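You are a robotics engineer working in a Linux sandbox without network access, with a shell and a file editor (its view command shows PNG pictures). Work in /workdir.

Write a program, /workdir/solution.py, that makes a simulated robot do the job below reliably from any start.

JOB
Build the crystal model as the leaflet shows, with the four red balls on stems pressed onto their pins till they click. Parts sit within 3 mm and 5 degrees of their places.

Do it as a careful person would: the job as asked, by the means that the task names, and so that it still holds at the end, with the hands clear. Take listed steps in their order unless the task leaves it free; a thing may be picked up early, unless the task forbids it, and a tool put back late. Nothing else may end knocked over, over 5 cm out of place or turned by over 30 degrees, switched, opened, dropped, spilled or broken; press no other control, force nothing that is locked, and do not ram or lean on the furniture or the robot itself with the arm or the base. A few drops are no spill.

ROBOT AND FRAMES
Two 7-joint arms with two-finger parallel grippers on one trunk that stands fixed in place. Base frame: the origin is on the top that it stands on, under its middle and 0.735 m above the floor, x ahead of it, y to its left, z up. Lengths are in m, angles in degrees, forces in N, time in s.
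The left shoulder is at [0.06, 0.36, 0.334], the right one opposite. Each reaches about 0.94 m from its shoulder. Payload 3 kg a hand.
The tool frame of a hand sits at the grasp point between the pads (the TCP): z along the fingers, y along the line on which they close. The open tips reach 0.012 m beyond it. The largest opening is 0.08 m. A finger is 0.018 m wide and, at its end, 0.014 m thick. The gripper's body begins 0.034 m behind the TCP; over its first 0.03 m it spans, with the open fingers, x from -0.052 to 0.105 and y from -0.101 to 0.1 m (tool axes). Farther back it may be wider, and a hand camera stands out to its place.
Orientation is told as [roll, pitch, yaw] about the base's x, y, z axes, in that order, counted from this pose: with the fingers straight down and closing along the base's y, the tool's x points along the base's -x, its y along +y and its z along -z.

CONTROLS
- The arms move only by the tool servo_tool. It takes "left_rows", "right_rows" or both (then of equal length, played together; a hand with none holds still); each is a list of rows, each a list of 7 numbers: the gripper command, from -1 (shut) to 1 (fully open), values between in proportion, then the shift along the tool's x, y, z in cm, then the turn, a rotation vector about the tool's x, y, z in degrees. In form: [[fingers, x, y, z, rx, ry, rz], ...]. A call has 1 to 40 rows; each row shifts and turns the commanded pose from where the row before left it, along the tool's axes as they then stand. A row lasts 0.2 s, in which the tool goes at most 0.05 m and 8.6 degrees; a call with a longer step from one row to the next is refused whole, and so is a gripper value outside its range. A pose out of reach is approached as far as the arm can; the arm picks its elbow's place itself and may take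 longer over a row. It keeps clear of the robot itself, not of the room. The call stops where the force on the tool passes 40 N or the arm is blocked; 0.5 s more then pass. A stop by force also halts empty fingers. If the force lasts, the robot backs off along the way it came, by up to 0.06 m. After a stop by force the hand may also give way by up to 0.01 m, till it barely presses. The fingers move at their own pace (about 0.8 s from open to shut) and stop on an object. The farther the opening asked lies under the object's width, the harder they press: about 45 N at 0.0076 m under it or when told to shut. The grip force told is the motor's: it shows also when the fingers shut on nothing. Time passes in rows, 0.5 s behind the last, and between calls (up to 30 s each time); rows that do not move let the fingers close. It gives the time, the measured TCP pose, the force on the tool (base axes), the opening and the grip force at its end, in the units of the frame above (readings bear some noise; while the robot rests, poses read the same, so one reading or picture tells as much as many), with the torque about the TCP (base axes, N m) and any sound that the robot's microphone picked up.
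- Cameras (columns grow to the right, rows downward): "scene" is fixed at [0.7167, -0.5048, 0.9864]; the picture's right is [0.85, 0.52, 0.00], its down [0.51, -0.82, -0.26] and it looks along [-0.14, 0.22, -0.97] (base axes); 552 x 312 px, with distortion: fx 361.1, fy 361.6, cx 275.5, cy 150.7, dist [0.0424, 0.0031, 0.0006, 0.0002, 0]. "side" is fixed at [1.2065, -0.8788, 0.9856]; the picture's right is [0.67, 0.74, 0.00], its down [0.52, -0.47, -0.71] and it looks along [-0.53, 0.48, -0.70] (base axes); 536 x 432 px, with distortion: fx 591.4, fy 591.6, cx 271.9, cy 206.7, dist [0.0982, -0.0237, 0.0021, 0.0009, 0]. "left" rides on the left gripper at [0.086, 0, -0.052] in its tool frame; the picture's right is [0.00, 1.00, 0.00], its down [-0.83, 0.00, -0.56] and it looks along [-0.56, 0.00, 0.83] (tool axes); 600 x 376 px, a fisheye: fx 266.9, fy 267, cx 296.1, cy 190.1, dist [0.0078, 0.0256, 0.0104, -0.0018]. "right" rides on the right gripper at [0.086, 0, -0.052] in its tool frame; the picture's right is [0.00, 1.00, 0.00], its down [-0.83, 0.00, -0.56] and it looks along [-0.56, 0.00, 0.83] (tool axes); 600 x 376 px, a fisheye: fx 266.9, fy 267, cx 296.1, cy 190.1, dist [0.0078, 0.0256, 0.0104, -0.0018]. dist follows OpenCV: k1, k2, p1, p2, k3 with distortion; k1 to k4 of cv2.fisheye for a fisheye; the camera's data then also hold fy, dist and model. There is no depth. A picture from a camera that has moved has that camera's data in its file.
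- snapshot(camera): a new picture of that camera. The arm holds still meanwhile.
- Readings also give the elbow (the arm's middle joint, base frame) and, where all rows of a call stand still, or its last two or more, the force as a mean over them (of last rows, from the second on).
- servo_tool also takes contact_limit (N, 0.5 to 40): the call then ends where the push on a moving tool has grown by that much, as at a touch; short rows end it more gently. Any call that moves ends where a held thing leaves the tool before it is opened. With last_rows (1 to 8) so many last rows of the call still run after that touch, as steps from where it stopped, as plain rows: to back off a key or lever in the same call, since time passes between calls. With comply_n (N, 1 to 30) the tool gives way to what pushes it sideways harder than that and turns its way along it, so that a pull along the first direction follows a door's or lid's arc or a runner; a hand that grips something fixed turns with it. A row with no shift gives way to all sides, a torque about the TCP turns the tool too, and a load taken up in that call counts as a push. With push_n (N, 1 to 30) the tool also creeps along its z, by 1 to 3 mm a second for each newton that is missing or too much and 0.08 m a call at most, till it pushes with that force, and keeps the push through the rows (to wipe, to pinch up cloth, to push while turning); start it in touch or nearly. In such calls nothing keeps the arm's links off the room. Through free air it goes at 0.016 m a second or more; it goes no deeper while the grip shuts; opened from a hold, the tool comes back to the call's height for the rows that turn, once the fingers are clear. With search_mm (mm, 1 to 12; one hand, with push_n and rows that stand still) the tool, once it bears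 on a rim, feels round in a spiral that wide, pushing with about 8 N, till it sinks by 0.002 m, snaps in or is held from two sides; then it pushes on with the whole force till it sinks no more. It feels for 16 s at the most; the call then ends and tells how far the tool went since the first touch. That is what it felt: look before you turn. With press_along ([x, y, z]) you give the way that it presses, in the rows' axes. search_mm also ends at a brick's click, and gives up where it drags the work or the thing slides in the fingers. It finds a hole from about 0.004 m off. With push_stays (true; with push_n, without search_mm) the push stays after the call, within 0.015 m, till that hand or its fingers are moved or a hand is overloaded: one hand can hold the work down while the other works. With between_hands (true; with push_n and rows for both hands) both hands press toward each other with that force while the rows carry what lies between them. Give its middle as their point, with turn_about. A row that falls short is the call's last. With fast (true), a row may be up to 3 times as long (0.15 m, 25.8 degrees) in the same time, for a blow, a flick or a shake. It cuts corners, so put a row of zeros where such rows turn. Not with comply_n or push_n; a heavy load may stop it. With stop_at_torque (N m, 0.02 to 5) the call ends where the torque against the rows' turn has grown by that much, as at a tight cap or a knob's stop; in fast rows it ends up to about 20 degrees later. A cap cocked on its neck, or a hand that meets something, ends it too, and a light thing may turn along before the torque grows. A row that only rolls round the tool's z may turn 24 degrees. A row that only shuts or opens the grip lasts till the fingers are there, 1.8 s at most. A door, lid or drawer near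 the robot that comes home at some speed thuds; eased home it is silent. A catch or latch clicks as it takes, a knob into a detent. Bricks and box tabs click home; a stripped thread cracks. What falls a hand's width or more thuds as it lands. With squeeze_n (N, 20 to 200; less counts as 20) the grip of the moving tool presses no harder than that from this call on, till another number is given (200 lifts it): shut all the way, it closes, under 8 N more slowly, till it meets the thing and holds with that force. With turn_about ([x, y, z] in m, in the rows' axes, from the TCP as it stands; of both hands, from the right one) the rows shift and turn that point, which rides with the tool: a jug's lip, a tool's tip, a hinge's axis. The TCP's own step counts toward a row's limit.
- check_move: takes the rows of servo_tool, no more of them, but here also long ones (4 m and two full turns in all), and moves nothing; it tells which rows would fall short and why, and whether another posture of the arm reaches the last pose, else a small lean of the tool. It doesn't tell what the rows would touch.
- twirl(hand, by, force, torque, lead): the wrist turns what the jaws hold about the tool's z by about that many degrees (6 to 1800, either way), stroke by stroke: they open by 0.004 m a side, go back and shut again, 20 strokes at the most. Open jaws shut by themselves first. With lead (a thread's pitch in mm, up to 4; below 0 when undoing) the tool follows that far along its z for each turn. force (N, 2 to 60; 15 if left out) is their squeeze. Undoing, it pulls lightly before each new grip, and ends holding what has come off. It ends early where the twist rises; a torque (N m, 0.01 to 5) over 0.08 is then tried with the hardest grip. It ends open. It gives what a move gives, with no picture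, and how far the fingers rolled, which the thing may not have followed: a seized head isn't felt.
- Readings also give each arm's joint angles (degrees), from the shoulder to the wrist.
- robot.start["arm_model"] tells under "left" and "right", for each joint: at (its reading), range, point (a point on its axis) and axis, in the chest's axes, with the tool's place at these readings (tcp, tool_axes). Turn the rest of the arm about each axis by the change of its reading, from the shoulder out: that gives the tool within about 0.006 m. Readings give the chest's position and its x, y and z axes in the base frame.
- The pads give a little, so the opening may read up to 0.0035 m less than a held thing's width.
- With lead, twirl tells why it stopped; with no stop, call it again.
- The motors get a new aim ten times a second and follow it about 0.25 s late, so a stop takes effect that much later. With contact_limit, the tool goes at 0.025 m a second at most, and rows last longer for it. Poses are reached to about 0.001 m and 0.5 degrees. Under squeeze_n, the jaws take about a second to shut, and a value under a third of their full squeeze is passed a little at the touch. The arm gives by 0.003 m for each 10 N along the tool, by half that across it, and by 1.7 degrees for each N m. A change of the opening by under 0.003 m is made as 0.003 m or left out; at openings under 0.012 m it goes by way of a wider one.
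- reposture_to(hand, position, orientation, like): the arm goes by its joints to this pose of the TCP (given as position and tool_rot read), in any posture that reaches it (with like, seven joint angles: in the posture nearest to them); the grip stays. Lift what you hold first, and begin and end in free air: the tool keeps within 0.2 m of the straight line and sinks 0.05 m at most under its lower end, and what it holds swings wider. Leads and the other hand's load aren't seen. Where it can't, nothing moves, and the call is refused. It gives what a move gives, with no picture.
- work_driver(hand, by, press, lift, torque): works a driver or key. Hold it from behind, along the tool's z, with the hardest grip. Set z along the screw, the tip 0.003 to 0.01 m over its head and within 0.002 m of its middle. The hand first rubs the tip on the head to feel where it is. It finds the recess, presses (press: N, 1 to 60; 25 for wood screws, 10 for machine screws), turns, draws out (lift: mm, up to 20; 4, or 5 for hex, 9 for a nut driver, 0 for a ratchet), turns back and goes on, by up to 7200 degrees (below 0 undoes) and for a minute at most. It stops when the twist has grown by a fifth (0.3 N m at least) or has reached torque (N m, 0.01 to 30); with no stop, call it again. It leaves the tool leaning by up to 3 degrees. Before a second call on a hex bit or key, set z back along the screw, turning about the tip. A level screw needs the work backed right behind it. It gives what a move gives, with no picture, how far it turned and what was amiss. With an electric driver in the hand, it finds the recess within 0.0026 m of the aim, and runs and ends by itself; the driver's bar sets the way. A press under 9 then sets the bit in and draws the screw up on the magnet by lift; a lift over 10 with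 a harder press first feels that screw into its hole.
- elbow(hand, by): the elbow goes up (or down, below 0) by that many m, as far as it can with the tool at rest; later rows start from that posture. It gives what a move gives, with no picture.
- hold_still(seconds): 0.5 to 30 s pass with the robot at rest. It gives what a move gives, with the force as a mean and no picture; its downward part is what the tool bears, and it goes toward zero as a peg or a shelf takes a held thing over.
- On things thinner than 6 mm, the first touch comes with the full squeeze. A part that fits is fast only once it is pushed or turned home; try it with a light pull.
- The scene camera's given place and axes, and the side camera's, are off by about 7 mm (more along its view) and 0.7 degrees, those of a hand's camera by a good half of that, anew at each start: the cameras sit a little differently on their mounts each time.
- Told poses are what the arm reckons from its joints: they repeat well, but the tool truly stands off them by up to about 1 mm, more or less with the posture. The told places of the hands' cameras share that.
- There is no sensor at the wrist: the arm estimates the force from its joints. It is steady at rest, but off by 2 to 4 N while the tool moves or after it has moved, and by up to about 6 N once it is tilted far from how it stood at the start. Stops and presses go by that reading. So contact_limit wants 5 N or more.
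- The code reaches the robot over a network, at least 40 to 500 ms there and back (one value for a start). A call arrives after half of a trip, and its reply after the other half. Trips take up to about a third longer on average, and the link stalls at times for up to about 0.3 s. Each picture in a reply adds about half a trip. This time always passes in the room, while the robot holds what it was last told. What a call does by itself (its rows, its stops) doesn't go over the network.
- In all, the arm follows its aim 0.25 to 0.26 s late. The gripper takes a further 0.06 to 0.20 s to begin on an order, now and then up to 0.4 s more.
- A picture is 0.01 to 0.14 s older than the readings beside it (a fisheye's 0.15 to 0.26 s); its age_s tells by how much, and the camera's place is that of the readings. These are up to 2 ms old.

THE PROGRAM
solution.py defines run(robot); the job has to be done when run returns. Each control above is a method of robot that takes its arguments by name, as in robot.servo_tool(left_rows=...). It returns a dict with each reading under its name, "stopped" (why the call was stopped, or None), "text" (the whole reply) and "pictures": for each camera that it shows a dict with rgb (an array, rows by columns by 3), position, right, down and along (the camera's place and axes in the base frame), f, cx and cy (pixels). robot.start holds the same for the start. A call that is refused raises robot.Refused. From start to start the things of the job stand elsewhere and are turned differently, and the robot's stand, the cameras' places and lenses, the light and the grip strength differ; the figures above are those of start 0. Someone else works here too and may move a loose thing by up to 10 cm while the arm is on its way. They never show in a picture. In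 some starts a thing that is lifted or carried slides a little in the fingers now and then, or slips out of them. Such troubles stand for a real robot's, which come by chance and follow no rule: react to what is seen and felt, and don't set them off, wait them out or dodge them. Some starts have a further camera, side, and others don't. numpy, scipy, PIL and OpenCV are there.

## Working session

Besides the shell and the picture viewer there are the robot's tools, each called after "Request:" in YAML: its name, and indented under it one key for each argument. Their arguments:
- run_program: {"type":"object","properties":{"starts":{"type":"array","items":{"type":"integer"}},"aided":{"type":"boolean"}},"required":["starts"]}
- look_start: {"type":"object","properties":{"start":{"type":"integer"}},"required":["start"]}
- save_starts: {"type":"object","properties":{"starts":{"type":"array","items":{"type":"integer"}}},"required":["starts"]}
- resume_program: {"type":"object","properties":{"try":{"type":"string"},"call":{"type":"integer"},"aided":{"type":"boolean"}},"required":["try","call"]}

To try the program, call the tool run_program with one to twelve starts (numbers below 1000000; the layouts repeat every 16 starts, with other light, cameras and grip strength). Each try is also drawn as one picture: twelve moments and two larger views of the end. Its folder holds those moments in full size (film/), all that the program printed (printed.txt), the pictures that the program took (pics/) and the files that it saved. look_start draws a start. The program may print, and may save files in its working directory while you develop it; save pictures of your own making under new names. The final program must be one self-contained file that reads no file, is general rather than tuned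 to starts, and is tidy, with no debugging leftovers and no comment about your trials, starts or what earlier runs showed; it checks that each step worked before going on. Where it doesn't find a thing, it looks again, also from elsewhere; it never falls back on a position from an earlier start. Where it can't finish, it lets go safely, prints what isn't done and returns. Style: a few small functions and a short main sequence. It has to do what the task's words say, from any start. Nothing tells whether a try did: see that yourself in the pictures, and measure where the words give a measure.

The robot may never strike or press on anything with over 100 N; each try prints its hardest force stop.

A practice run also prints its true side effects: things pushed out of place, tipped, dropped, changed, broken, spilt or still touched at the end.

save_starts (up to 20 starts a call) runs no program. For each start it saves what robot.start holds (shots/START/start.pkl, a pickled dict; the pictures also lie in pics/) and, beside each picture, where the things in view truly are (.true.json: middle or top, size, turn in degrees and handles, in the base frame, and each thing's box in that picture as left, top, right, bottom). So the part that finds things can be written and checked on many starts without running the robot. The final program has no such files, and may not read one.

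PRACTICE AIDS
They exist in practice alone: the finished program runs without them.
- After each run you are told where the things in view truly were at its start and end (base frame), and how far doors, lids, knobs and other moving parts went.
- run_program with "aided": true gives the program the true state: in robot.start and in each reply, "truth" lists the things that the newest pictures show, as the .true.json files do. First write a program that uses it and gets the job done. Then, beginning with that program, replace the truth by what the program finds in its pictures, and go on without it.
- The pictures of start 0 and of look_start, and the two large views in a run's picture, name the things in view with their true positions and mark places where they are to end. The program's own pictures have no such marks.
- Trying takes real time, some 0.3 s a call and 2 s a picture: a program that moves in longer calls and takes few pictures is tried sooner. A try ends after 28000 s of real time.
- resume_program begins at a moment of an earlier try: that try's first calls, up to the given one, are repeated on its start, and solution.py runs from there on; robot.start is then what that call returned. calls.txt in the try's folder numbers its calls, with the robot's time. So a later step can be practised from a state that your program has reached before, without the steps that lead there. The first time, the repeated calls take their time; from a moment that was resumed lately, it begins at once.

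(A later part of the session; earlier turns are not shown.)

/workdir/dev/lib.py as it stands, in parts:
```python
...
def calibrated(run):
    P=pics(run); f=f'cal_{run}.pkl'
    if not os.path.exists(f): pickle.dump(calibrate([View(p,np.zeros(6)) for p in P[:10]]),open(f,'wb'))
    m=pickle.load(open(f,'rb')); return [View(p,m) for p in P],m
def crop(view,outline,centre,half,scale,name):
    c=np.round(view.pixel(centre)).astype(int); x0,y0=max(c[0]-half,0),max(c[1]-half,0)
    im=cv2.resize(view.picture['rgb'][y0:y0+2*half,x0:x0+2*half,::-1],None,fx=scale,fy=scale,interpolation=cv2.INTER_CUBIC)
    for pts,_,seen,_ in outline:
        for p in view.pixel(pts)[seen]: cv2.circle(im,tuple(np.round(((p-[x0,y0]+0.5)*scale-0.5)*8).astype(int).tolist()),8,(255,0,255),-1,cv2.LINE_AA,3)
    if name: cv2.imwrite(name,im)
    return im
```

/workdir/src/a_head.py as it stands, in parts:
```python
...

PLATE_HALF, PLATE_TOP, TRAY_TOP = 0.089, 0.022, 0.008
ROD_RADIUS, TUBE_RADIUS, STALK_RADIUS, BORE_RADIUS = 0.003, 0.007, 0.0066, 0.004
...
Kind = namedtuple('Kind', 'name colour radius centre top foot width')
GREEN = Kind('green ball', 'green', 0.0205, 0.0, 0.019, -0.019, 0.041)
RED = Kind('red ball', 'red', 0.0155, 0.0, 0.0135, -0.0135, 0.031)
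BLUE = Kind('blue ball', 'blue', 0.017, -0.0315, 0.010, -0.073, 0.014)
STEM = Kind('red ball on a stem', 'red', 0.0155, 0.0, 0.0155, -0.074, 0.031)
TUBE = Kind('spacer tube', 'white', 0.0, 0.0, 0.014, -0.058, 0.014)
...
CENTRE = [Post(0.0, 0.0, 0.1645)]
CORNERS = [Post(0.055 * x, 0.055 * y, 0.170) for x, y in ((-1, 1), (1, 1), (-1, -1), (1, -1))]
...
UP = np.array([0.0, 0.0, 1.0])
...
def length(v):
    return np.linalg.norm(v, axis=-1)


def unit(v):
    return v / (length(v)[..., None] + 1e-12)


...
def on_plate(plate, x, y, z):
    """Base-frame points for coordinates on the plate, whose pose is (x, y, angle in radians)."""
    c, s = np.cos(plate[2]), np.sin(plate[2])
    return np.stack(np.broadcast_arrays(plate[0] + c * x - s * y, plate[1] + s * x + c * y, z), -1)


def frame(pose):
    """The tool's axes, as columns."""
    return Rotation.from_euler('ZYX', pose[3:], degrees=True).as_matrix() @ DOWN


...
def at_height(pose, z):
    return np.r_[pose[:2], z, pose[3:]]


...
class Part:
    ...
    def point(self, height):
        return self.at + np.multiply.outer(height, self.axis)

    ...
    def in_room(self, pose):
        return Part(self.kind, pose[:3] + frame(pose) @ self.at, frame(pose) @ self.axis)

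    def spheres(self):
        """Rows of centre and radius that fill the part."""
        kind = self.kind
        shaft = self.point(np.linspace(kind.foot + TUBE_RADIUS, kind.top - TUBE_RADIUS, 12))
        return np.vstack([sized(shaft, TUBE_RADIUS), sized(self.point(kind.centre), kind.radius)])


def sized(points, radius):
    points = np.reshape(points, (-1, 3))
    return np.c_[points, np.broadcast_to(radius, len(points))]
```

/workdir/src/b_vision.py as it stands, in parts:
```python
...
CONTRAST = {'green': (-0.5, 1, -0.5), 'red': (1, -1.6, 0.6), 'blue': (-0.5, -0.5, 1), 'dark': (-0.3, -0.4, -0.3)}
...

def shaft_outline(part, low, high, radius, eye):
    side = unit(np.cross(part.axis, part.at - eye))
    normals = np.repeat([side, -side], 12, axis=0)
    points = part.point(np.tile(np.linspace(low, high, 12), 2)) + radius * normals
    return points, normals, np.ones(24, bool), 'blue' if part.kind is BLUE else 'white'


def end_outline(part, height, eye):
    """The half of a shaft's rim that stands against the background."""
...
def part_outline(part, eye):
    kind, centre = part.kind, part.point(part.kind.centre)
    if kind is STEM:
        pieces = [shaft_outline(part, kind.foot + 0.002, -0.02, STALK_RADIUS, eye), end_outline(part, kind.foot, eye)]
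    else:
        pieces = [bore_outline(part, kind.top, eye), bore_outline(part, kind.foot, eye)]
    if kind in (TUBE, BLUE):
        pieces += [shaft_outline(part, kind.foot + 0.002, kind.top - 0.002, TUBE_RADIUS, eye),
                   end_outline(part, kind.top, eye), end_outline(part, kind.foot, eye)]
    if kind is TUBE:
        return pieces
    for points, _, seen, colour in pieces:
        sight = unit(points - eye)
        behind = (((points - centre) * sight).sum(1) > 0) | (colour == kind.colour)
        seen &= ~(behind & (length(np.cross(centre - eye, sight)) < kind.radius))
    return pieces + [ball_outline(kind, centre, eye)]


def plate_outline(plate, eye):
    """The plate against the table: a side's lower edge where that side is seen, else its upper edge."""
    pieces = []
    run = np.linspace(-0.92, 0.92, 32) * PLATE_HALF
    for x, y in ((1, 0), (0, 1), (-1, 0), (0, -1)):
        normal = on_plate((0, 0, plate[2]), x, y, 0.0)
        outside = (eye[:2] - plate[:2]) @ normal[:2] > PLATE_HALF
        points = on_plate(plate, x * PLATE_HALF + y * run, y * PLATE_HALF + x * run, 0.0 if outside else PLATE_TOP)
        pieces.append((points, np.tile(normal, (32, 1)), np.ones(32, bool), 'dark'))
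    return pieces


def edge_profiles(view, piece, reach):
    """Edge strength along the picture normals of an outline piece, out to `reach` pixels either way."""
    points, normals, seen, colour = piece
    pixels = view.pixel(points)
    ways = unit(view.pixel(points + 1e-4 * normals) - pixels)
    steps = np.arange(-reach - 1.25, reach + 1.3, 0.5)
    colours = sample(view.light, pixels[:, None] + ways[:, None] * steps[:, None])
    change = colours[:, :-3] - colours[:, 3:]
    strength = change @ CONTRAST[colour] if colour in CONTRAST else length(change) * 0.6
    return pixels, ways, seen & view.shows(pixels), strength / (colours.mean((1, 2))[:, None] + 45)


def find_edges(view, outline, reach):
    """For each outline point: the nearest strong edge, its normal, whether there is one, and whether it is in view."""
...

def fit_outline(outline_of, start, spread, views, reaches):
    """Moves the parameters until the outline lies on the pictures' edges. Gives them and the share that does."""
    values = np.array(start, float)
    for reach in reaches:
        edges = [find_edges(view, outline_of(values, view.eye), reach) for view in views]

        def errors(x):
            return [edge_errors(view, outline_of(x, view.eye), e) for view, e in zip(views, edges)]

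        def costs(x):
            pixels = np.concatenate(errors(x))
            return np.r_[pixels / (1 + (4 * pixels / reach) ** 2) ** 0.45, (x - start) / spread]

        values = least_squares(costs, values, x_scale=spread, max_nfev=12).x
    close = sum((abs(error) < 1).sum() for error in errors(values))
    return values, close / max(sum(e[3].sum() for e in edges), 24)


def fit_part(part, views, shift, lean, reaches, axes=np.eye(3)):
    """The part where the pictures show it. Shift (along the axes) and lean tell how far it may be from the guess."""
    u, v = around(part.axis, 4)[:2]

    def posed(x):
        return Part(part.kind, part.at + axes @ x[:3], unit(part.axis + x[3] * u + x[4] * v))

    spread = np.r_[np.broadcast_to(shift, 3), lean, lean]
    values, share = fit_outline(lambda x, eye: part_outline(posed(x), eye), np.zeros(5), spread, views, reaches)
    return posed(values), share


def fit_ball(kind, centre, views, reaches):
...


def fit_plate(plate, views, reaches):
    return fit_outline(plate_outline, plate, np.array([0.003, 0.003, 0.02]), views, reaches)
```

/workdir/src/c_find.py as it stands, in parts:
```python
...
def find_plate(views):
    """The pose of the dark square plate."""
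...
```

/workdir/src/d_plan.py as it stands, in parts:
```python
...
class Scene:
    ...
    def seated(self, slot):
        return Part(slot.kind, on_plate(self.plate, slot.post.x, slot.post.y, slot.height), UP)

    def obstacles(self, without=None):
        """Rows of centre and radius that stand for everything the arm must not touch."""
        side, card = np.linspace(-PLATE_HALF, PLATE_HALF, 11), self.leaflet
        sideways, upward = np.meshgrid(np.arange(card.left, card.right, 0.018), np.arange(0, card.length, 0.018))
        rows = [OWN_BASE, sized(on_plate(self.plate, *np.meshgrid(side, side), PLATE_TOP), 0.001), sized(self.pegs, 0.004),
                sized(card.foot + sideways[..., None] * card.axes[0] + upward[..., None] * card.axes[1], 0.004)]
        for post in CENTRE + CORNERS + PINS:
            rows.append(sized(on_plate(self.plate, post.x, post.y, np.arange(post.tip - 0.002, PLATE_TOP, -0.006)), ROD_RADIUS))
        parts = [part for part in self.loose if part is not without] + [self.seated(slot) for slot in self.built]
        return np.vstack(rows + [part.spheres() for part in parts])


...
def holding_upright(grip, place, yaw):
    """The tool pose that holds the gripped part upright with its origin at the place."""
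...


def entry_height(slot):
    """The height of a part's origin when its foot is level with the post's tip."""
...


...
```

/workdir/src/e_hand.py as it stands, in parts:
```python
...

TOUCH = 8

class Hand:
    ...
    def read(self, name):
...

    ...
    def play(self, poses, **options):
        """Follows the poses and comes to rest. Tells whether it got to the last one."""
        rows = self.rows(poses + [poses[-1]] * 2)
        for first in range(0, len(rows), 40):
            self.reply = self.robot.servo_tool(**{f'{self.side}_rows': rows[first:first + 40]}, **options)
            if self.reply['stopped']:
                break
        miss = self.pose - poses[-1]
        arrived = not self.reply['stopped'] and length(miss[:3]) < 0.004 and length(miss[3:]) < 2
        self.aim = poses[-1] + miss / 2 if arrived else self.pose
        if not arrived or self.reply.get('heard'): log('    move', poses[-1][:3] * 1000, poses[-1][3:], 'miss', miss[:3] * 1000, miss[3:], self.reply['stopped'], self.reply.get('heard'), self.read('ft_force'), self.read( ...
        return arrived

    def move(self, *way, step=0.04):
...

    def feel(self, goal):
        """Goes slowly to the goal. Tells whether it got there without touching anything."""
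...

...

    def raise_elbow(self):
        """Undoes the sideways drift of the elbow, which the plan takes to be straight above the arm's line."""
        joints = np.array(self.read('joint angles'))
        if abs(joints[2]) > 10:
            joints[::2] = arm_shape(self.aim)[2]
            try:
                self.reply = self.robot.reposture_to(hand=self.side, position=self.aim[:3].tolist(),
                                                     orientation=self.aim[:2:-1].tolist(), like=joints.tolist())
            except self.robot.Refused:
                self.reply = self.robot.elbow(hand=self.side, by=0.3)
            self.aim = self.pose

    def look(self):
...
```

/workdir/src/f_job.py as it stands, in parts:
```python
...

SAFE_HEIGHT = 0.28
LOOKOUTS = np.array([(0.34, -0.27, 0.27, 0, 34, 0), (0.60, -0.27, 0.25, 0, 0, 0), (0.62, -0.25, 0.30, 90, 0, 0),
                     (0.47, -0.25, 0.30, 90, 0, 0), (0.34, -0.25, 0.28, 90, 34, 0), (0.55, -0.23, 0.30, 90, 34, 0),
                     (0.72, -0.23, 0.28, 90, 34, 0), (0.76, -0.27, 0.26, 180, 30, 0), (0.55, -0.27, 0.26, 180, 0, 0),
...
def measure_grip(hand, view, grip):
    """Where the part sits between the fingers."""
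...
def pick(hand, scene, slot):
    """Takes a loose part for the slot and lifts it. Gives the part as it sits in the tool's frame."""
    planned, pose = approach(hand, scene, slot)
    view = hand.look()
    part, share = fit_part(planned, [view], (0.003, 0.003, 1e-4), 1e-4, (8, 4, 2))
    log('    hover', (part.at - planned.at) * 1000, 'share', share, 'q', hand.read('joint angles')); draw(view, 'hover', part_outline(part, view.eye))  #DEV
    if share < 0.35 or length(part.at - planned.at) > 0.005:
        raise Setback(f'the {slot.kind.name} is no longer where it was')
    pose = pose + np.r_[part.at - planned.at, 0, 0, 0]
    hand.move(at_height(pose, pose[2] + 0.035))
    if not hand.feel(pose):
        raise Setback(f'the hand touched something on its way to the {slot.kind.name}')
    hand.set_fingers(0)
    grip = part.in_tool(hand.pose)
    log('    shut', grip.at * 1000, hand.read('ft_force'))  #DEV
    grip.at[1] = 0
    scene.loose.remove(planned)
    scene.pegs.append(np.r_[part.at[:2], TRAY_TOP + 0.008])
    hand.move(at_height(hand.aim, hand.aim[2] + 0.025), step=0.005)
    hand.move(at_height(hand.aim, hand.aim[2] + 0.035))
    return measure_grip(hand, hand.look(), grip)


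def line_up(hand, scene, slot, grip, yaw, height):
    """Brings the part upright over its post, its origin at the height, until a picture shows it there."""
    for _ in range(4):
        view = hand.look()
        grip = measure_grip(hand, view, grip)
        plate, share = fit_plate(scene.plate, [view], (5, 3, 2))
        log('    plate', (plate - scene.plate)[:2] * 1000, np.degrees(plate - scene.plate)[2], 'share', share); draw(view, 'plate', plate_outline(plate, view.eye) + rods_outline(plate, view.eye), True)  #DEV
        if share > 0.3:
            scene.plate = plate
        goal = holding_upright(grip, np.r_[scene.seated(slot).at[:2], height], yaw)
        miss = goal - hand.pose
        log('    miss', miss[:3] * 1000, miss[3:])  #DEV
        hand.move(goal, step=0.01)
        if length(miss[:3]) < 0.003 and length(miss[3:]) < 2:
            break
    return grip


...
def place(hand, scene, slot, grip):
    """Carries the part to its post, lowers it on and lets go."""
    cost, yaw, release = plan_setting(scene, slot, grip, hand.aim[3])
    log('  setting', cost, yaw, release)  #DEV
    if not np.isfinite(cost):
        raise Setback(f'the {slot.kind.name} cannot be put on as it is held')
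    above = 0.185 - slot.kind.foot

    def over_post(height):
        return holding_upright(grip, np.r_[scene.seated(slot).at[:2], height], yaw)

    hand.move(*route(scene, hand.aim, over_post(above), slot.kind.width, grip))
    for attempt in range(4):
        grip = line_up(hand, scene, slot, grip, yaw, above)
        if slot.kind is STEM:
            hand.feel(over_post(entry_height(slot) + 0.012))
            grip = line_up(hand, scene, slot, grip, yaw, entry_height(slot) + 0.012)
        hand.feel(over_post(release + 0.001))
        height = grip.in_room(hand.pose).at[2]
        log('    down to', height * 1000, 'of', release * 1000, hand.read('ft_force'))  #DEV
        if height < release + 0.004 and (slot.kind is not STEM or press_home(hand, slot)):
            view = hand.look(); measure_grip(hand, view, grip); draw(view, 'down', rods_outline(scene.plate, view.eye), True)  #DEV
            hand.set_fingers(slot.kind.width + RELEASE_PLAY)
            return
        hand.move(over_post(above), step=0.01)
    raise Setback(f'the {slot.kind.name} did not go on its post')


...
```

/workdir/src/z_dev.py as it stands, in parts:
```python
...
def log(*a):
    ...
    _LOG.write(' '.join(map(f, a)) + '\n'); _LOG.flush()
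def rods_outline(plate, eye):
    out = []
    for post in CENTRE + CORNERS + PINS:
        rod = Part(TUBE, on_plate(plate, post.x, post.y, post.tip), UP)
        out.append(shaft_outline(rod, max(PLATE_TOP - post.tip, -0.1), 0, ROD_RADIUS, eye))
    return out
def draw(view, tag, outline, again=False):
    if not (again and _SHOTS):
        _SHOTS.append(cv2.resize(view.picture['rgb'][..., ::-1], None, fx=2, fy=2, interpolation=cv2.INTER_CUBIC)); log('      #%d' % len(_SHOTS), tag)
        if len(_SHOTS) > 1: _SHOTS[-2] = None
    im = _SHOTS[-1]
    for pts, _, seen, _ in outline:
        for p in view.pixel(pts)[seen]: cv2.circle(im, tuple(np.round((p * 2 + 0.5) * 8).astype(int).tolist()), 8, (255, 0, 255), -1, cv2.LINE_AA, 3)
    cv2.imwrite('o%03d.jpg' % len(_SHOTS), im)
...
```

View /workdir/tmp/m.png

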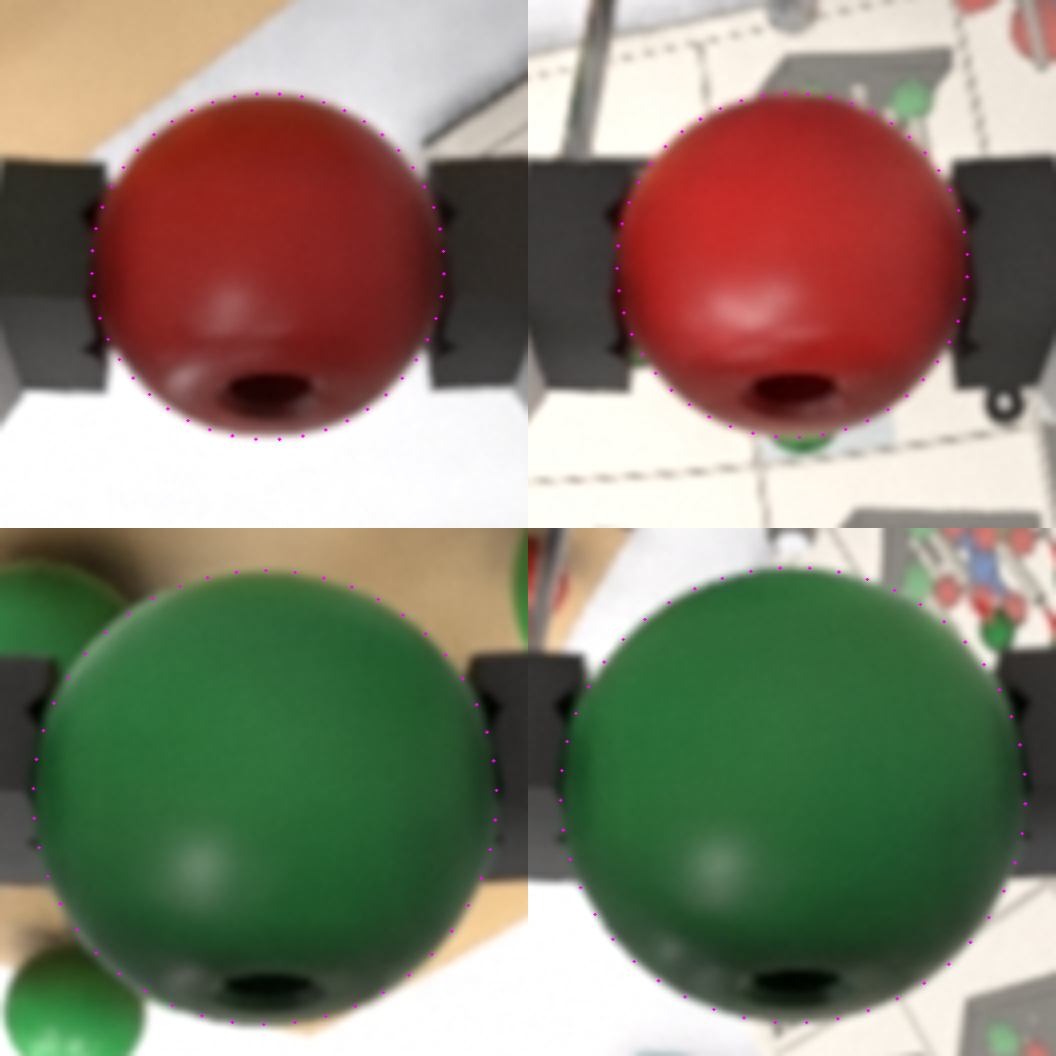

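```bash
cd /workdir && python3 - <<'E'
p='src/b_vision.py'; s=open(p).read()
s=s.replace("if colour in CONTRAST else length(change) * 0.6","if colour in CONTRAST and reach > 2 else length(change) * 0.6")
open(p,'w').write(s)
E
cat > dev/t6.py <<'E'
exec(open('/workdir/dev/lib.py').read())
def outline(x,eye,which):
    plate=x[:3]; half,bot,sp,rr,top=x[3:8]; out=[]
    run = np.linspace(-0.92, 0.92, 32) * half
    for a, b in ((1, 0), (0, 1), (-1, 0), (0, -1)):
        normal = on_plate((0, 0, plate[2]), a, b, 0.0)
        outside = (eye[:2] - plate[:2]) @ normal[:2] > half
        out.append((on_plate(plate, a * half + b * run, b * half + a * run, bot if outside else top), np.tile(normal, (32, 1)), np.full(32, 'p' in which), 'dark'))
    for post in CENTRE+CORNERS:
        rod = Part(TUBE, on_plate(plate, post.x/0.055*sp, post.y/0.055*sp, post.tip), UP)
        o=shaft_outline(rod,-0.08,-0.003,rr,eye); out.append((o[0],o[1],o[2]&('r' in which),o[3]))
    return out
for run in ('008_start0','008_start15'):
    V,m=calibrated(run); P=find_plate(V[:10])
    x,sh=fit_outline(lambda x,e:outline(x,e,'pr'),np.r_[P,0.089,0.003,0.055,0.003,0.022],np.array([.003,.003,.02,.002,.005,.001,.001,.002]),V,(4,2,2,2))
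    print(x.round(5),sh)
    for i,v in enumerate(V):
        if i>9 and length(v.eye[:2]-P[:2])<0.2:
            r=[]
            for w in ('p','r'):
                y,sh=fit_outline(lambda y,e:outline(np.r_[y,x[3:]],e,w),x[:3],np.array([.003,.003,.02]),[v],(3,2,2)); r+=[(y-x[:3])*[1000,1000,57],sh]
            log(i,*r)
    if run=='008_start0':
        ims=[crop(V[i],outline(x,V[i].eye,'pr'),np.r_[P[:2],0.06],130,2.2,None)[:560,:570] for i in (12,17,20,21)]
        ims=[cv2.copyMakeBorder(i,0,560-i.shape[0],0,570-i.shape[1],0) for i in ims]
        cv2.imwrite('m.png',np.vstack([np.hstack(ims[:2]),np.hstack(ims[2:])]))
E
python3 dev/t6.py
```

```text
plate [550.2 -239.7] 0.108 0.863
[ 0.54996 -0.2389   0.00303  0.08995  0.00405  0.05499  0.00284  0.02028] 0.6778333695888623
10 [-0.21 0.89 -0.18] 0.667 [0.0 0.0 0.0] 0
11 [-0.09 0.77 -0.13] 0.708 [0.0 0.0 0.0] 0
12 [-0.47 0.05 -0.17] 0.936 [-0.79 0.49 -0.30] 0.725
13 [-0.48 0.27 -0.19] 0.795 [-0.46 0.66 -0.04] 0.618
14 [0.12 0.23 -0.04] 0.71 [0.45 -0.54 -0.03] 0.292
15 [-0.15 0.09 -0.03] 0.787 [0.24 -0.50 -0.04] 0.25
16 [0.04 0.05 -0.13] 0.773 [0.34 0.31 -0.25] 0.733
17 [-0.28 0.27 -0.06] 0.703 [0.27 0.52 -0.21] 0.702
18 [0.63 -0.45 -0.18] 0.889 [0.55 -0.05 0.07] 0.0833
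19 [0.67 -0.09 -0.17] 0.889 [0.59 -0.21 0.05] 0.125
20 [0.04 -0.03 -0.12] 0.939 [0.58 -0.02 -0.22] 0.828
21 [0.35 0.01 -0.06] 0.908 [0.76 -0.04 -0.22] 0.701
24 [1.2 1.4 -0.22] 0.625 [0.12 0.23 -0.25] 0.558
25 [0.55 1.3 -0.17] 0.609 [-0.34 0.09 -0.17] 0.525
26 [0.58 1.4 -0.09] 0.609 [-0.37 0.26 -0.22] 0.542
27 [0.60 1.3 -0.13] 0.617 [-0.27 0.14 -0.14] 0.583
calib 100 14 [0.34 0.18 -3.6] [0.22 0.23 -0.10] 0.498
plate [549.4 -240.7] -0.0326 0.902
[ 0.54952 -0.24006  0.00055  0.09002  0.00306  0.05488  0.0029   0.01996] 0.8477242302543507
10 [0.30 1.0 -0.01] 0.85 [0.0 0.0 0.0] 0
11 [-0.01 1.2 0.16] 0.825 [0.0 0.0 0.0] 0
12 [0.25 0.06 -0.02] 0.945 [0.21 0.48 -0.19] 0.817
13 [0.04 -0.06 -0.01] 0.945 [-0.01 0.39 -0.23] 0.825
14 [-0.00 -0.10 -0.00] 0.93 [-0.05 0.28 -0.16] 0.817
15 [-0.01 -0.06 -0.01] 0.945 [-0.08 0.37 -0.19] 0.842
```

View /workdir/tmp/m.png

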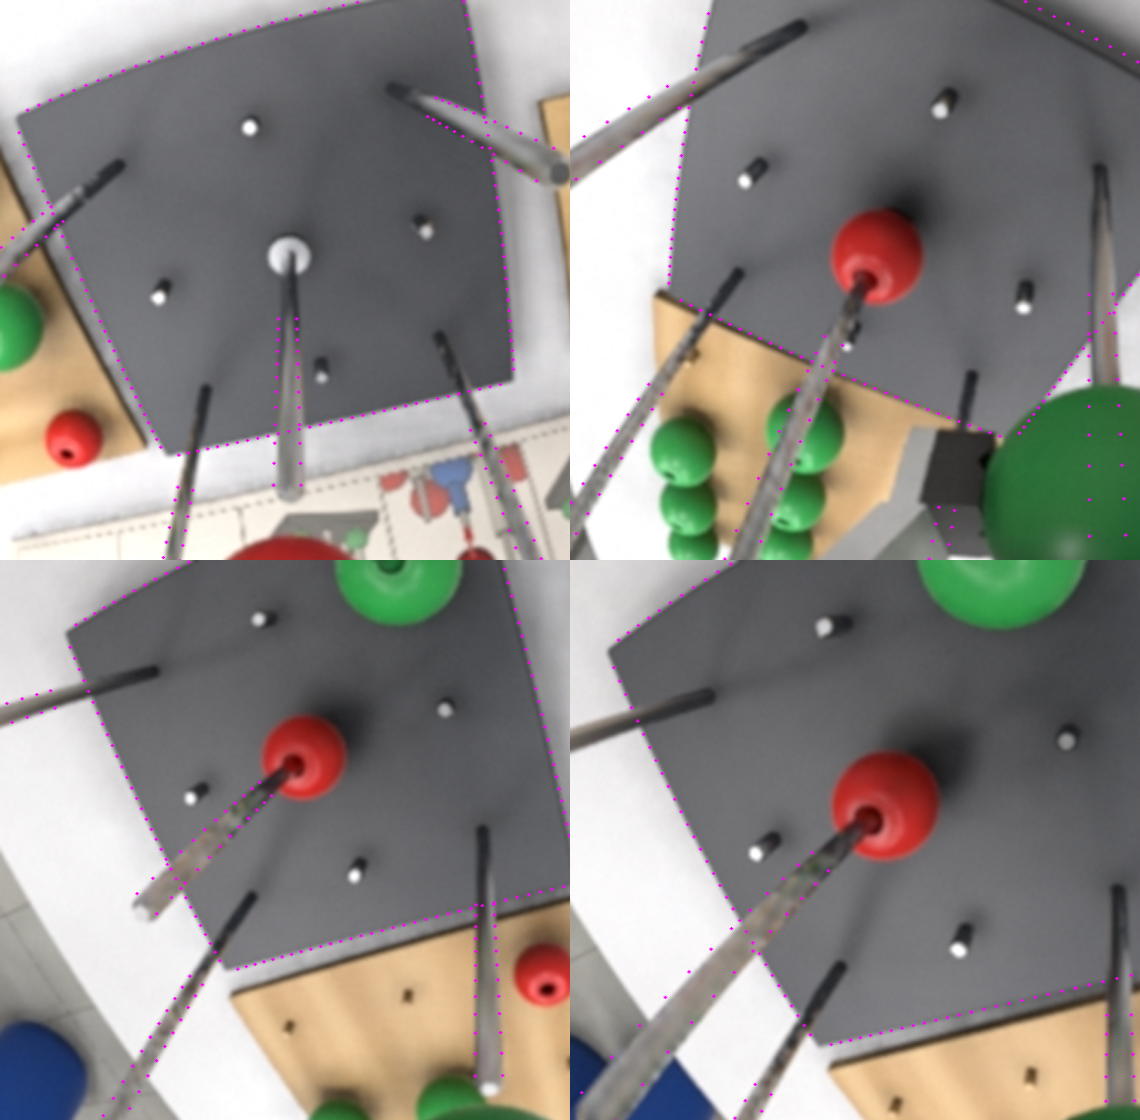

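```bash
cd /workdir && tail -1 runs/008_start15/log.txt; ls -l --time-style=full-iso runs/008_start*/{o001.jpg,log.txt} | awk '{print $7,$9}'; python3 - <<'E'
p='src/a_head.py'; s=open(p).read()
s=s.replace("= 0.089, 0.022, 0.008","= 0.090, 0.020, 0.008").replace("'green', 0.0205,","'green', 0.0207,").replace("'red', 0.0155,","'red', 0.0157,")
open(p,'w').write(s)
p='src/b_vision.py'; s=open(p).read()
s=s.replace('''def shaft_outline(part, low, high, radius, eye):
    side = unit(np.cross(part.axis, part.at - eye))
    normals = np.repeat([side, -side], 12, axis=0)
    points = part.point(np.tile(np.linspace(low, high, 12), 2)) + radius * normals
    return points, normals, np.ones(24, bool), 'blue' if part.kind is BLUE else 'white'
''','''def shaft_outline(spine, radius, eye, colour='white'):
    side = unit(np.cross(spine[1] - spine[0], spine[0] - eye))
    normals = np.repeat([side, -side], len(spine), axis=0)
    return np.vstack([spine, spine]) + radius * normals, normals, np.ones(len(normals), bool), colour
''')
s=s.replace("""        pieces = [shaft_outline(part, kind.foot + 0.002, -0.02, STALK_RADIUS, eye), end_outline(part, kind.foot, eye)]
""","""        stalk = part.point(np.linspace(kind.foot + 0.002, -0.02, 12))
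        pieces = [shaft_outline(stalk, STALK_RADIUS, eye), end_outline(part, kind.foot, eye)]
""")
s=s.replace("""        pieces += [shaft_outline(part, kind.foot + 0.002, kind.top - 0.002, TUBE_RADIUS, eye),
                   end_outline(part, kind.top, eye), end_outline(part, kind.foot, eye)]
""","""        shaft = part.point(np.linspace(kind.foot + 0.002, kind.top - 0.002, 12))
        pieces += [shaft_outline(shaft, TUBE_RADIUS, eye, kind.colour),
                   end_outline(part, kind.top, eye), end_outline(part, kind.foot, eye)]
""")
a=s.index("def plate_outline"); b=s.index("def edge_profiles")
s=s[:a]+'''def plate_outline(plate, eye):
    """The plate's upper edges, where they stand against the table, and its rods."""
    pieces = []
    run = np.linspace(-0.92, 0.92, 32) * PLATE_HALF
    for x, y in ((1, 0), (0, 1), (-1, 0), (0, -1)):
        normal = on_plate((0, 0, plate[2]), x, y, 0.0)
        seen = (eye[:2] - plate[:2]) @ normal[:2] < PLATE_HALF
        points = on_plate(plate, x * PLATE_HALF + y * run, y * PLATE_HALF + x * run, PLATE_TOP)
        pieces.append((points, np.tile(normal, (32, 1)), np.full(32, seen), 'dark'))
    for post in CENTRE + CORNERS:
        pieces.append(shaft_outline(on_plate(plate, post.x, post.y, np.linspace(0.05, post.tip - 0.003, 14)), ROD_RADIUS, eye))
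    return pieces


def unhidden(outline, eye, spheres):
    """The outline less the points that lie in or behind the spheres."""
    for points, _, seen, _ in outline:
        sights, towards = unit(points - eye), spheres[:, :3] - eye
        nearest = np.clip(sights @ towards.T, 0, length(points - eye)[:, None])
        seen &= (length(towards - nearest[..., None] * sights[:, None]) > spheres[:, 3] + 0.001).all(1)
    return outline


'''+s[b:]
s=s.replace('''def fit_outline(outline_of, start, spread, views, reaches):''','''def fit_outline(outline_of, start, spread, views, reaches, cover=np.zeros((0, 4))):''')
s=s.replace("find_edges(view, outline_of(values, view.eye), reach)","find_edges(view, unhidden(outline_of(values, view.eye), view.eye, cover), reach)")
s=s.replace('''def fit_plate(plate, views, reaches):
    return fit_outline(plate_outline, plate, np.array([0.003, 0.003, 0.02]), views, reaches)
''','''def fit_plate(plate, views, reaches, **options):
    return fit_outline(plate_outline, plate, np.array([0.002, 0.002, 0.01]), views, reaches, **options)
''')
s=s.replace("def fit_part(part, views, shift, lean, reaches, axes=np.eye(3)):","def fit_part(part, views, shift, lean, reaches, axes=np.eye(3), **options):").replace("np.zeros(5), spread, views, reaches)","np.zeros(5), spread, views, reaches, **options)")
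open(p,'w').write(s)

p='src/d_plan.py'; s=open(p).read()
s=s.replace('''        parts = [part for part in self.loose if part is not without] + [self.seated(slot) for slot in self.built]
        return np.vstack(rows + [part.spheres() for part in parts])
''','''        return np.vstack(rows + [self.part_spheres(without)])

    def part_spheres(self, without=None):
        parts = [part for part in self.loose if part is not without] + [self.seated(slot) for slot in self.built]
        return np.reshape([part.spheres() for part in parts], (-1, 4))
''')
open(p,'w').write(s)

p='src/e_hand.py'; s=open(p).read()
s=s.replace("TOUCH = 8","TOUCH = 9")
s=s.replace('''    def raise_elbow(self):''','''    def finger_spheres(self):
        side, pose = self.read('finger_gap') / 2, self.pose
        local = [(0, sign * (side + out), z) for sign in (-1, 1) for out, z in ((10, 4), (12, -8), (20, -20), (24, -32))]
        local = [(0, sign * (side + out), z) for sign in (-1, 1) for out, z in ((0.01, 0.004), (0.012, -0.008), (0.02, -0.025))]
        return sized(pose[:3] + np.array(local) @ frame(pose).T, 0.012)

    def raise_elbow(self):''').replace("        local = [(0, sign * (side + out), z) for sign in (-1, 1) for out, z in ((10, 4), (12, -8), (20, -20), (24, -32))]\n","")
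s=s.replace("self.reply['stopped'], self.reply.get('heard')","str(self.reply['stopped'])[:60], self.reply.get('heard')").replace("if not arrived or self.reply.get('heard'):","if not arrived or (self.reply.get('heard') and self.opening == 0):")
open(p,'w').write(s)

p='src/f_job.py'; s=open(p).read()
s=s.replace("plate, share = fit_plate(scene.plate, [view], (5, 3, 2))","cover = np.vstack([scene.part_spheres(), hand.finger_spheres(), grip.in_room(hand.pose).spheres()])\n        plate, share = fit_plate(scene.plate, [view], (5, 3, 2), cover=cover)")
s=s.replace("draw(view, 'plate', plate_outline(plate, view.eye) + rods_outline(plate, view.eye), True)","draw(view, 'plate', unhidden(plate_outline(plate, view.eye), view.eye, cover), True)")
s=s.replace("            view = hand.look(); measure_grip(hand, view, grip); draw(view, 'down', rods_outline(scene.plate, view.eye), True)  #DEV\n","")
s=s.replace('''    def over_post(height):
        return holding_upright(grip, np.r_[scene.seated(slot).at[:2], height], yaw)
''','''    def over_post(height, nudge=(0, 0)):
        return holding_upright(grip, on_plate((*scene.seated(slot).at[:2], np.radians(yaw)), *nudge, height), yaw)
''')
s=s.replace('''    for attempt in range(4):
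        grip = line_up(hand, scene, slot, grip, yaw, above)
        if slot.kind is STEM:
            hand.feel(over_post(entry_height(slot) + 0.012))
            grip = line_up(hand, scene, slot, grip, yaw, entry_height(slot) + 0.012)
        hand.feel(over_post(release + 0.001))
''','''    ready = entry_height(slot) + 0.008
    if slot.kind is STEM:
        grip = line_up(hand, scene, slot, grip, yaw, above)
        hand.feel(over_post(ready))
    for nudge in NUDGES:
        grip = line_up(hand, scene, slot, grip, yaw, ready, nudge)
        hand.feel(over_post(release + 0.001, nudge))
''').replace("        hand.move(over_post(above), step=0.01)\n","        hand.move(at_height(hand.aim, over_post(ready)[2]), step=0.01)\n")
s=s.replace("def line_up(hand, scene, slot, grip, yaw, height):","def line_up(hand, scene, slot, grip, yaw, height, nudge=(0, 0)):").replace("goal = holding_upright(grip, np.r_[scene.seated(slot).at[:2], height], yaw)","goal = holding_upright(grip, on_plate((*scene.seated(slot).at[:2], np.radians(yaw)), *nudge, height), yaw)")
s=s.replace("if length(miss[:3]) < 0.003 and","if length(miss[:2]) < 0.004 and")
s=s.replace("SAFE_HEIGHT = 0.28\n","SAFE_HEIGHT = 0.28\nNUDGES = np.array([(0, 0), (1, 0), (-1, 0), (0, 1), (0, -1), (2, 0), (-2, 0), (0, 0)]) * 0.0015\n")
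s=s.replace("    if share < 0.35 or length(part.at - planned.at)","    if slot.kind.radius: c = part.point(slot.kind.centre); b = fit_ball(slot.kind, c, [view], (3, 2))[0]; log('    radius', np.array([1e4 * slot.kind.radius * (c[2] - view.eye[2]) / (b[2] - view.eye[2])]))  #DEV\n    if share < 0.35 or length(part.at - planned.at)")
open(p,'w').write(s)
p='src/z_dev.py'; s=open(p).read()
a=s.index("def rods_outline"); b=s.index("def draw"); s=s[:a]+s[b:]
open(p,'w').write(s)
E
python3 dev/build.py
```

```text
real time 121 cpu 16.3
17:08:58.004440525 runs/008_start0/log.txt
17:06:11.050999280 runs/008_start0/o001.jpg
17:07:05.428435143 runs/008_start15/log.txt
17:06:10.944432538 runs/008_start15/o001.jpg
958 lines
```

Request:
run_program:
  starts: [0,15,5]

```text
start 0: the program ran to its end; ended at 244 s after 135 calls; force stops 0; side effects: cm stem3 is still touched; picture: runs/009_start0/film.png
truly, at the start (base frame, m): strontium ball middle [0.689, -0.318, 0.027], turned 2.0 degrees; spacer tube middle [0.209, -0.271, 0.044], turned 5.0 degrees; strontium ball middle [0.686, -0.246, 0.027], turned 2.0 degrees; strontium ball middle [0.761, -0.315, 0.027], turned 2.0 degrees; spacer tube middle [0.258, -0.267, 0.044], turned 5.0 degrees; strontium ball middle [0.758, -0.243, 0.027], turned 2.0 degrees; strontium ball middle [0.833, -0.312, 0.027], turned 2.0 degrees; spacer tube middle [0.356, -0.258, 0.044], turned 5.0 degrees; strontium ball middle [0.83, -0.24, 0.027], turned 2.0 degrees; strontium ball middle [0.904, -0.31, 0.027], turned 2.0 degrees; spacer tube middle [0.404, -0.254, 0.044], turned 5.0 degrees; strontium ball middle [0.902, -0.238, 0.027], turned 2.0 degrees; oxygen ball middle [0.683, -0.174, 0.022], turned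 2.0 degrees; oxygen ball middle [0.755, -0.171, 0.022], turned 2.0 degrees; titanium ball middle [0.307, -0.262, 0.049], turned 5.0 degrees; oxygen stem middle [0.205, -0.191, 0.053], turned 95.0 degrees
truly, at the end (base frame, m): strontium ball middle [0.495, -0.184, 0.041], turned -2.0 degrees; spacer tube middle [0.209, -0.271, 0.044], turned 5.0 degrees; strontium ball middle [0.605, -0.185, 0.041], turned 7.0 degrees; strontium ball middle [0.495, -0.295, 0.041], turned -2.0 degrees; spacer tube middle [0.258, -0.267, 0.044], turned 5.0 degrees; strontium ball middle [0.606, -0.294, 0.041], turned 8.0 degrees; strontium ball middle [0.832, -0.312, 0.027], turned 2.0 degrees; spacer tube middle [0.356, -0.258, 0.044], turned 5.0 degrees; strontium ball middle [0.83, -0.24, 0.027], turned 2.0 degrees; strontium ball middle [0.904, -0.31, 0.027], turned 2.0 degrees; spacer tube middle [0.404, -0.254, 0.044], turned 5.0 degrees; strontium ball middle [0.902, -0.238, 0.027], turned 2.0 degrees; oxygen ball middle [0.683, -0.174, 0.022], turned 2.0 degrees; oxygen ball middle [0.55, -0.239, 0.041], turned 33.0 degrees; titanium ball middle [0.55, -0.239, 0.096], turned -33.0 degrees; oxygen stem middle [0.205, -0.191, 0.053], turned 95.0 degrees
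the arm did not get where it was sent (out of reach)
Not done: the arm did not get where it was sent (out of reach)

start 15: the program ran to its end; ended at 248 s after 143 calls; force stops 0; side effects: cm stem3 is still touched; picture: runs/009_start15/film.png
truly, at the start (base frame, m): strontium ball middle [0.741, -0.37, 0.027], turned 6.0 degrees; spacer tube middle [0.205, -0.361, 0.044], turned -3.0 degrees; strontium ball middle [0.733, -0.298, 0.027], turned 6.0 degrees; strontium ball middle [0.813, -0.362, 0.027], turned 6.0 degrees; spacer tube middle [0.254, -0.364, 0.044], turned -3.0 degrees; strontium ball middle [0.805, -0.29, 0.027], turned 6.0 degrees; strontium ball middle [0.884, -0.354, 0.027], turned 6.0 degrees; spacer tube middle [0.352, -0.369, 0.044], turned -3.0 degrees; strontium ball middle [0.876, -0.283, 0.027], turned 6.0 degrees; strontium ball middle [0.956, -0.346, 0.027], turned 6.0 degrees; spacer tube middle [0.401, -0.372, 0.044], turned -3.0 degrees; strontium ball middle [0.948, -0.275, 0.027], turned 6.0 degrees; oxygen ball middle [0.725, -0.227, 0.022], turned 6.0 degrees; oxygen ball middle [0.797, -0.219, 0.022], turned 6.0 degrees; titanium ball middle [0.303, -0.366, 0.049], turned -3.0 degrees; oxygen stem middle [0.212, -0.282, 0.053], turned 87.0 degrees
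truly, at the end (base frame, m): strontium ball middle [0.605, -0.184, 0.041], turned 7.0 degrees; spacer tube middle [0.205, -0.361, 0.044], turned -3.0 degrees; strontium ball middle [0.495, -0.184, 0.041], turned 2.0 degrees; strontium ball middle [0.605, -0.295, 0.041], turned 7.0 degrees; spacer tube middle [0.254, -0.364, 0.044], turned -3.0 degrees; strontium ball middle [0.496, -0.295, 0.041], turned 1.0 degrees; strontium ball middle [0.884, -0.354, 0.027], turned 6.0 degrees; spacer tube middle [0.352, -0.369, 0.044], turned -3.0 degrees; strontium ball middle [0.876, -0.283, 0.027], turned 6.0 degrees; strontium ball middle [0.956, -0.346, 0.027], turned 6.0 degrees; spacer tube middle [0.401, -0.372, 0.044], turned -3.0 degrees; strontium ball middle [0.948, -0.275, 0.027], turned 6.0 degrees; oxygen ball middle [0.55, -0.239, 0.041], turned -20.0 degrees; oxygen ball middle [0.797, -0.219, 0.022], turned 6.0 degrees; titanium ball middle [0.55, -0.24, 0.096], turned -32.0 degrees; oxygen stem middle [0.212, -0.282, 0.053], turned 87.0 degrees
the arm did not get where it was sent (out of reach)
Not done: the arm did not get where it was sent (out of reach)

start 5: the program ran to its end; ended at 287 s after 134 calls; force stops 0; side effects: cm stem3 is still touched; picture: runs/009_start5/film.png
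truly, at the start (base frame, m): strontium ball middle [0.713, -0.361, 0.027], turned -6.0 degrees; spacer tube middle [0.168, -0.361, 0.044], turned 1.0 degrees; strontium ball middle [0.721, -0.29, 0.027], turned -6.0 degrees; strontium ball middle [0.785, -0.369, 0.027], turned -6.0 degrees; spacer tube middle [0.217, -0.36, 0.044], turned 1.0 degrees; strontium ball middle [0.793, -0.297, 0.027], turned -6.0 degrees; strontium ball middle [0.856, -0.377, 0.027], turned -6.0 degrees; spacer tube middle [0.315, -0.358, 0.044], turned 1.0 degrees; strontium ball middle [0.864, -0.305, 0.027], turned -6.0 degrees; strontium ball middle [0.928, -0.384, 0.027], turned -6.0 degrees; spacer tube middle [0.364, -0.357, 0.044], turned 1.0 degrees; strontium ball middle [0.936, -0.313, 0.027], turned -6.0 degrees; oxygen ball middle [0.729, -0.218, 0.022], turned -6.0 degrees; oxygen ball middle [0.8, -0.226, 0.022], turned -6.0 degrees; titanium ball middle [0.266, -0.359, 0.049], turned 1.0 degrees; oxygen stem middle [0.17, -0.28, 0.053], turned 91.0 degrees
truly, at the end (base frame, m): strontium ball middle [0.495, -0.185, 0.041], turned -13.0 degrees; spacer tube middle [0.168, -0.361, 0.044], turned 1.0 degrees; strontium ball middle [0.605, -0.185, 0.041], turned -9.0 degrees; strontium ball middle [0.496, -0.295, 0.041], turned -8.0 degrees; spacer tube middle [0.217, -0.36, 0.044], turned 1.0 degrees; strontium ball middle [0.604, -0.295, 0.041], turned -11.0 degrees; strontium ball middle [0.856, -0.377, 0.027], turned -6.0 degrees; spacer tube middle [0.315, -0.358, 0.044], turned 1.0 degrees; strontium ball middle [0.864, -0.305, 0.027], turned -6.0 degrees; strontium ball middle [0.928, -0.384, 0.027], turned -6.0 degrees; spacer tube middle [0.364, -0.357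, 0.044], turned 1.0 degrees; strontium ball middle [0.936, -0.313, 0.027], turned -6.0 degrees; oxygen ball middle [0.55, -0.24, 0.041], turned -35.0 degrees; oxygen ball middle [0.8, -0.226, 0.022], turned -6.0 degrees; titanium ball middle [0.55, -0.24, 0.096], turned -30.0 degrees; oxygen stem middle [0.17, -0.28, 0.053], turned 91.0 degrees
the arm did not get where it was sent (out of reach)
Not done: the arm did not get where it was sent (out of reach)
```

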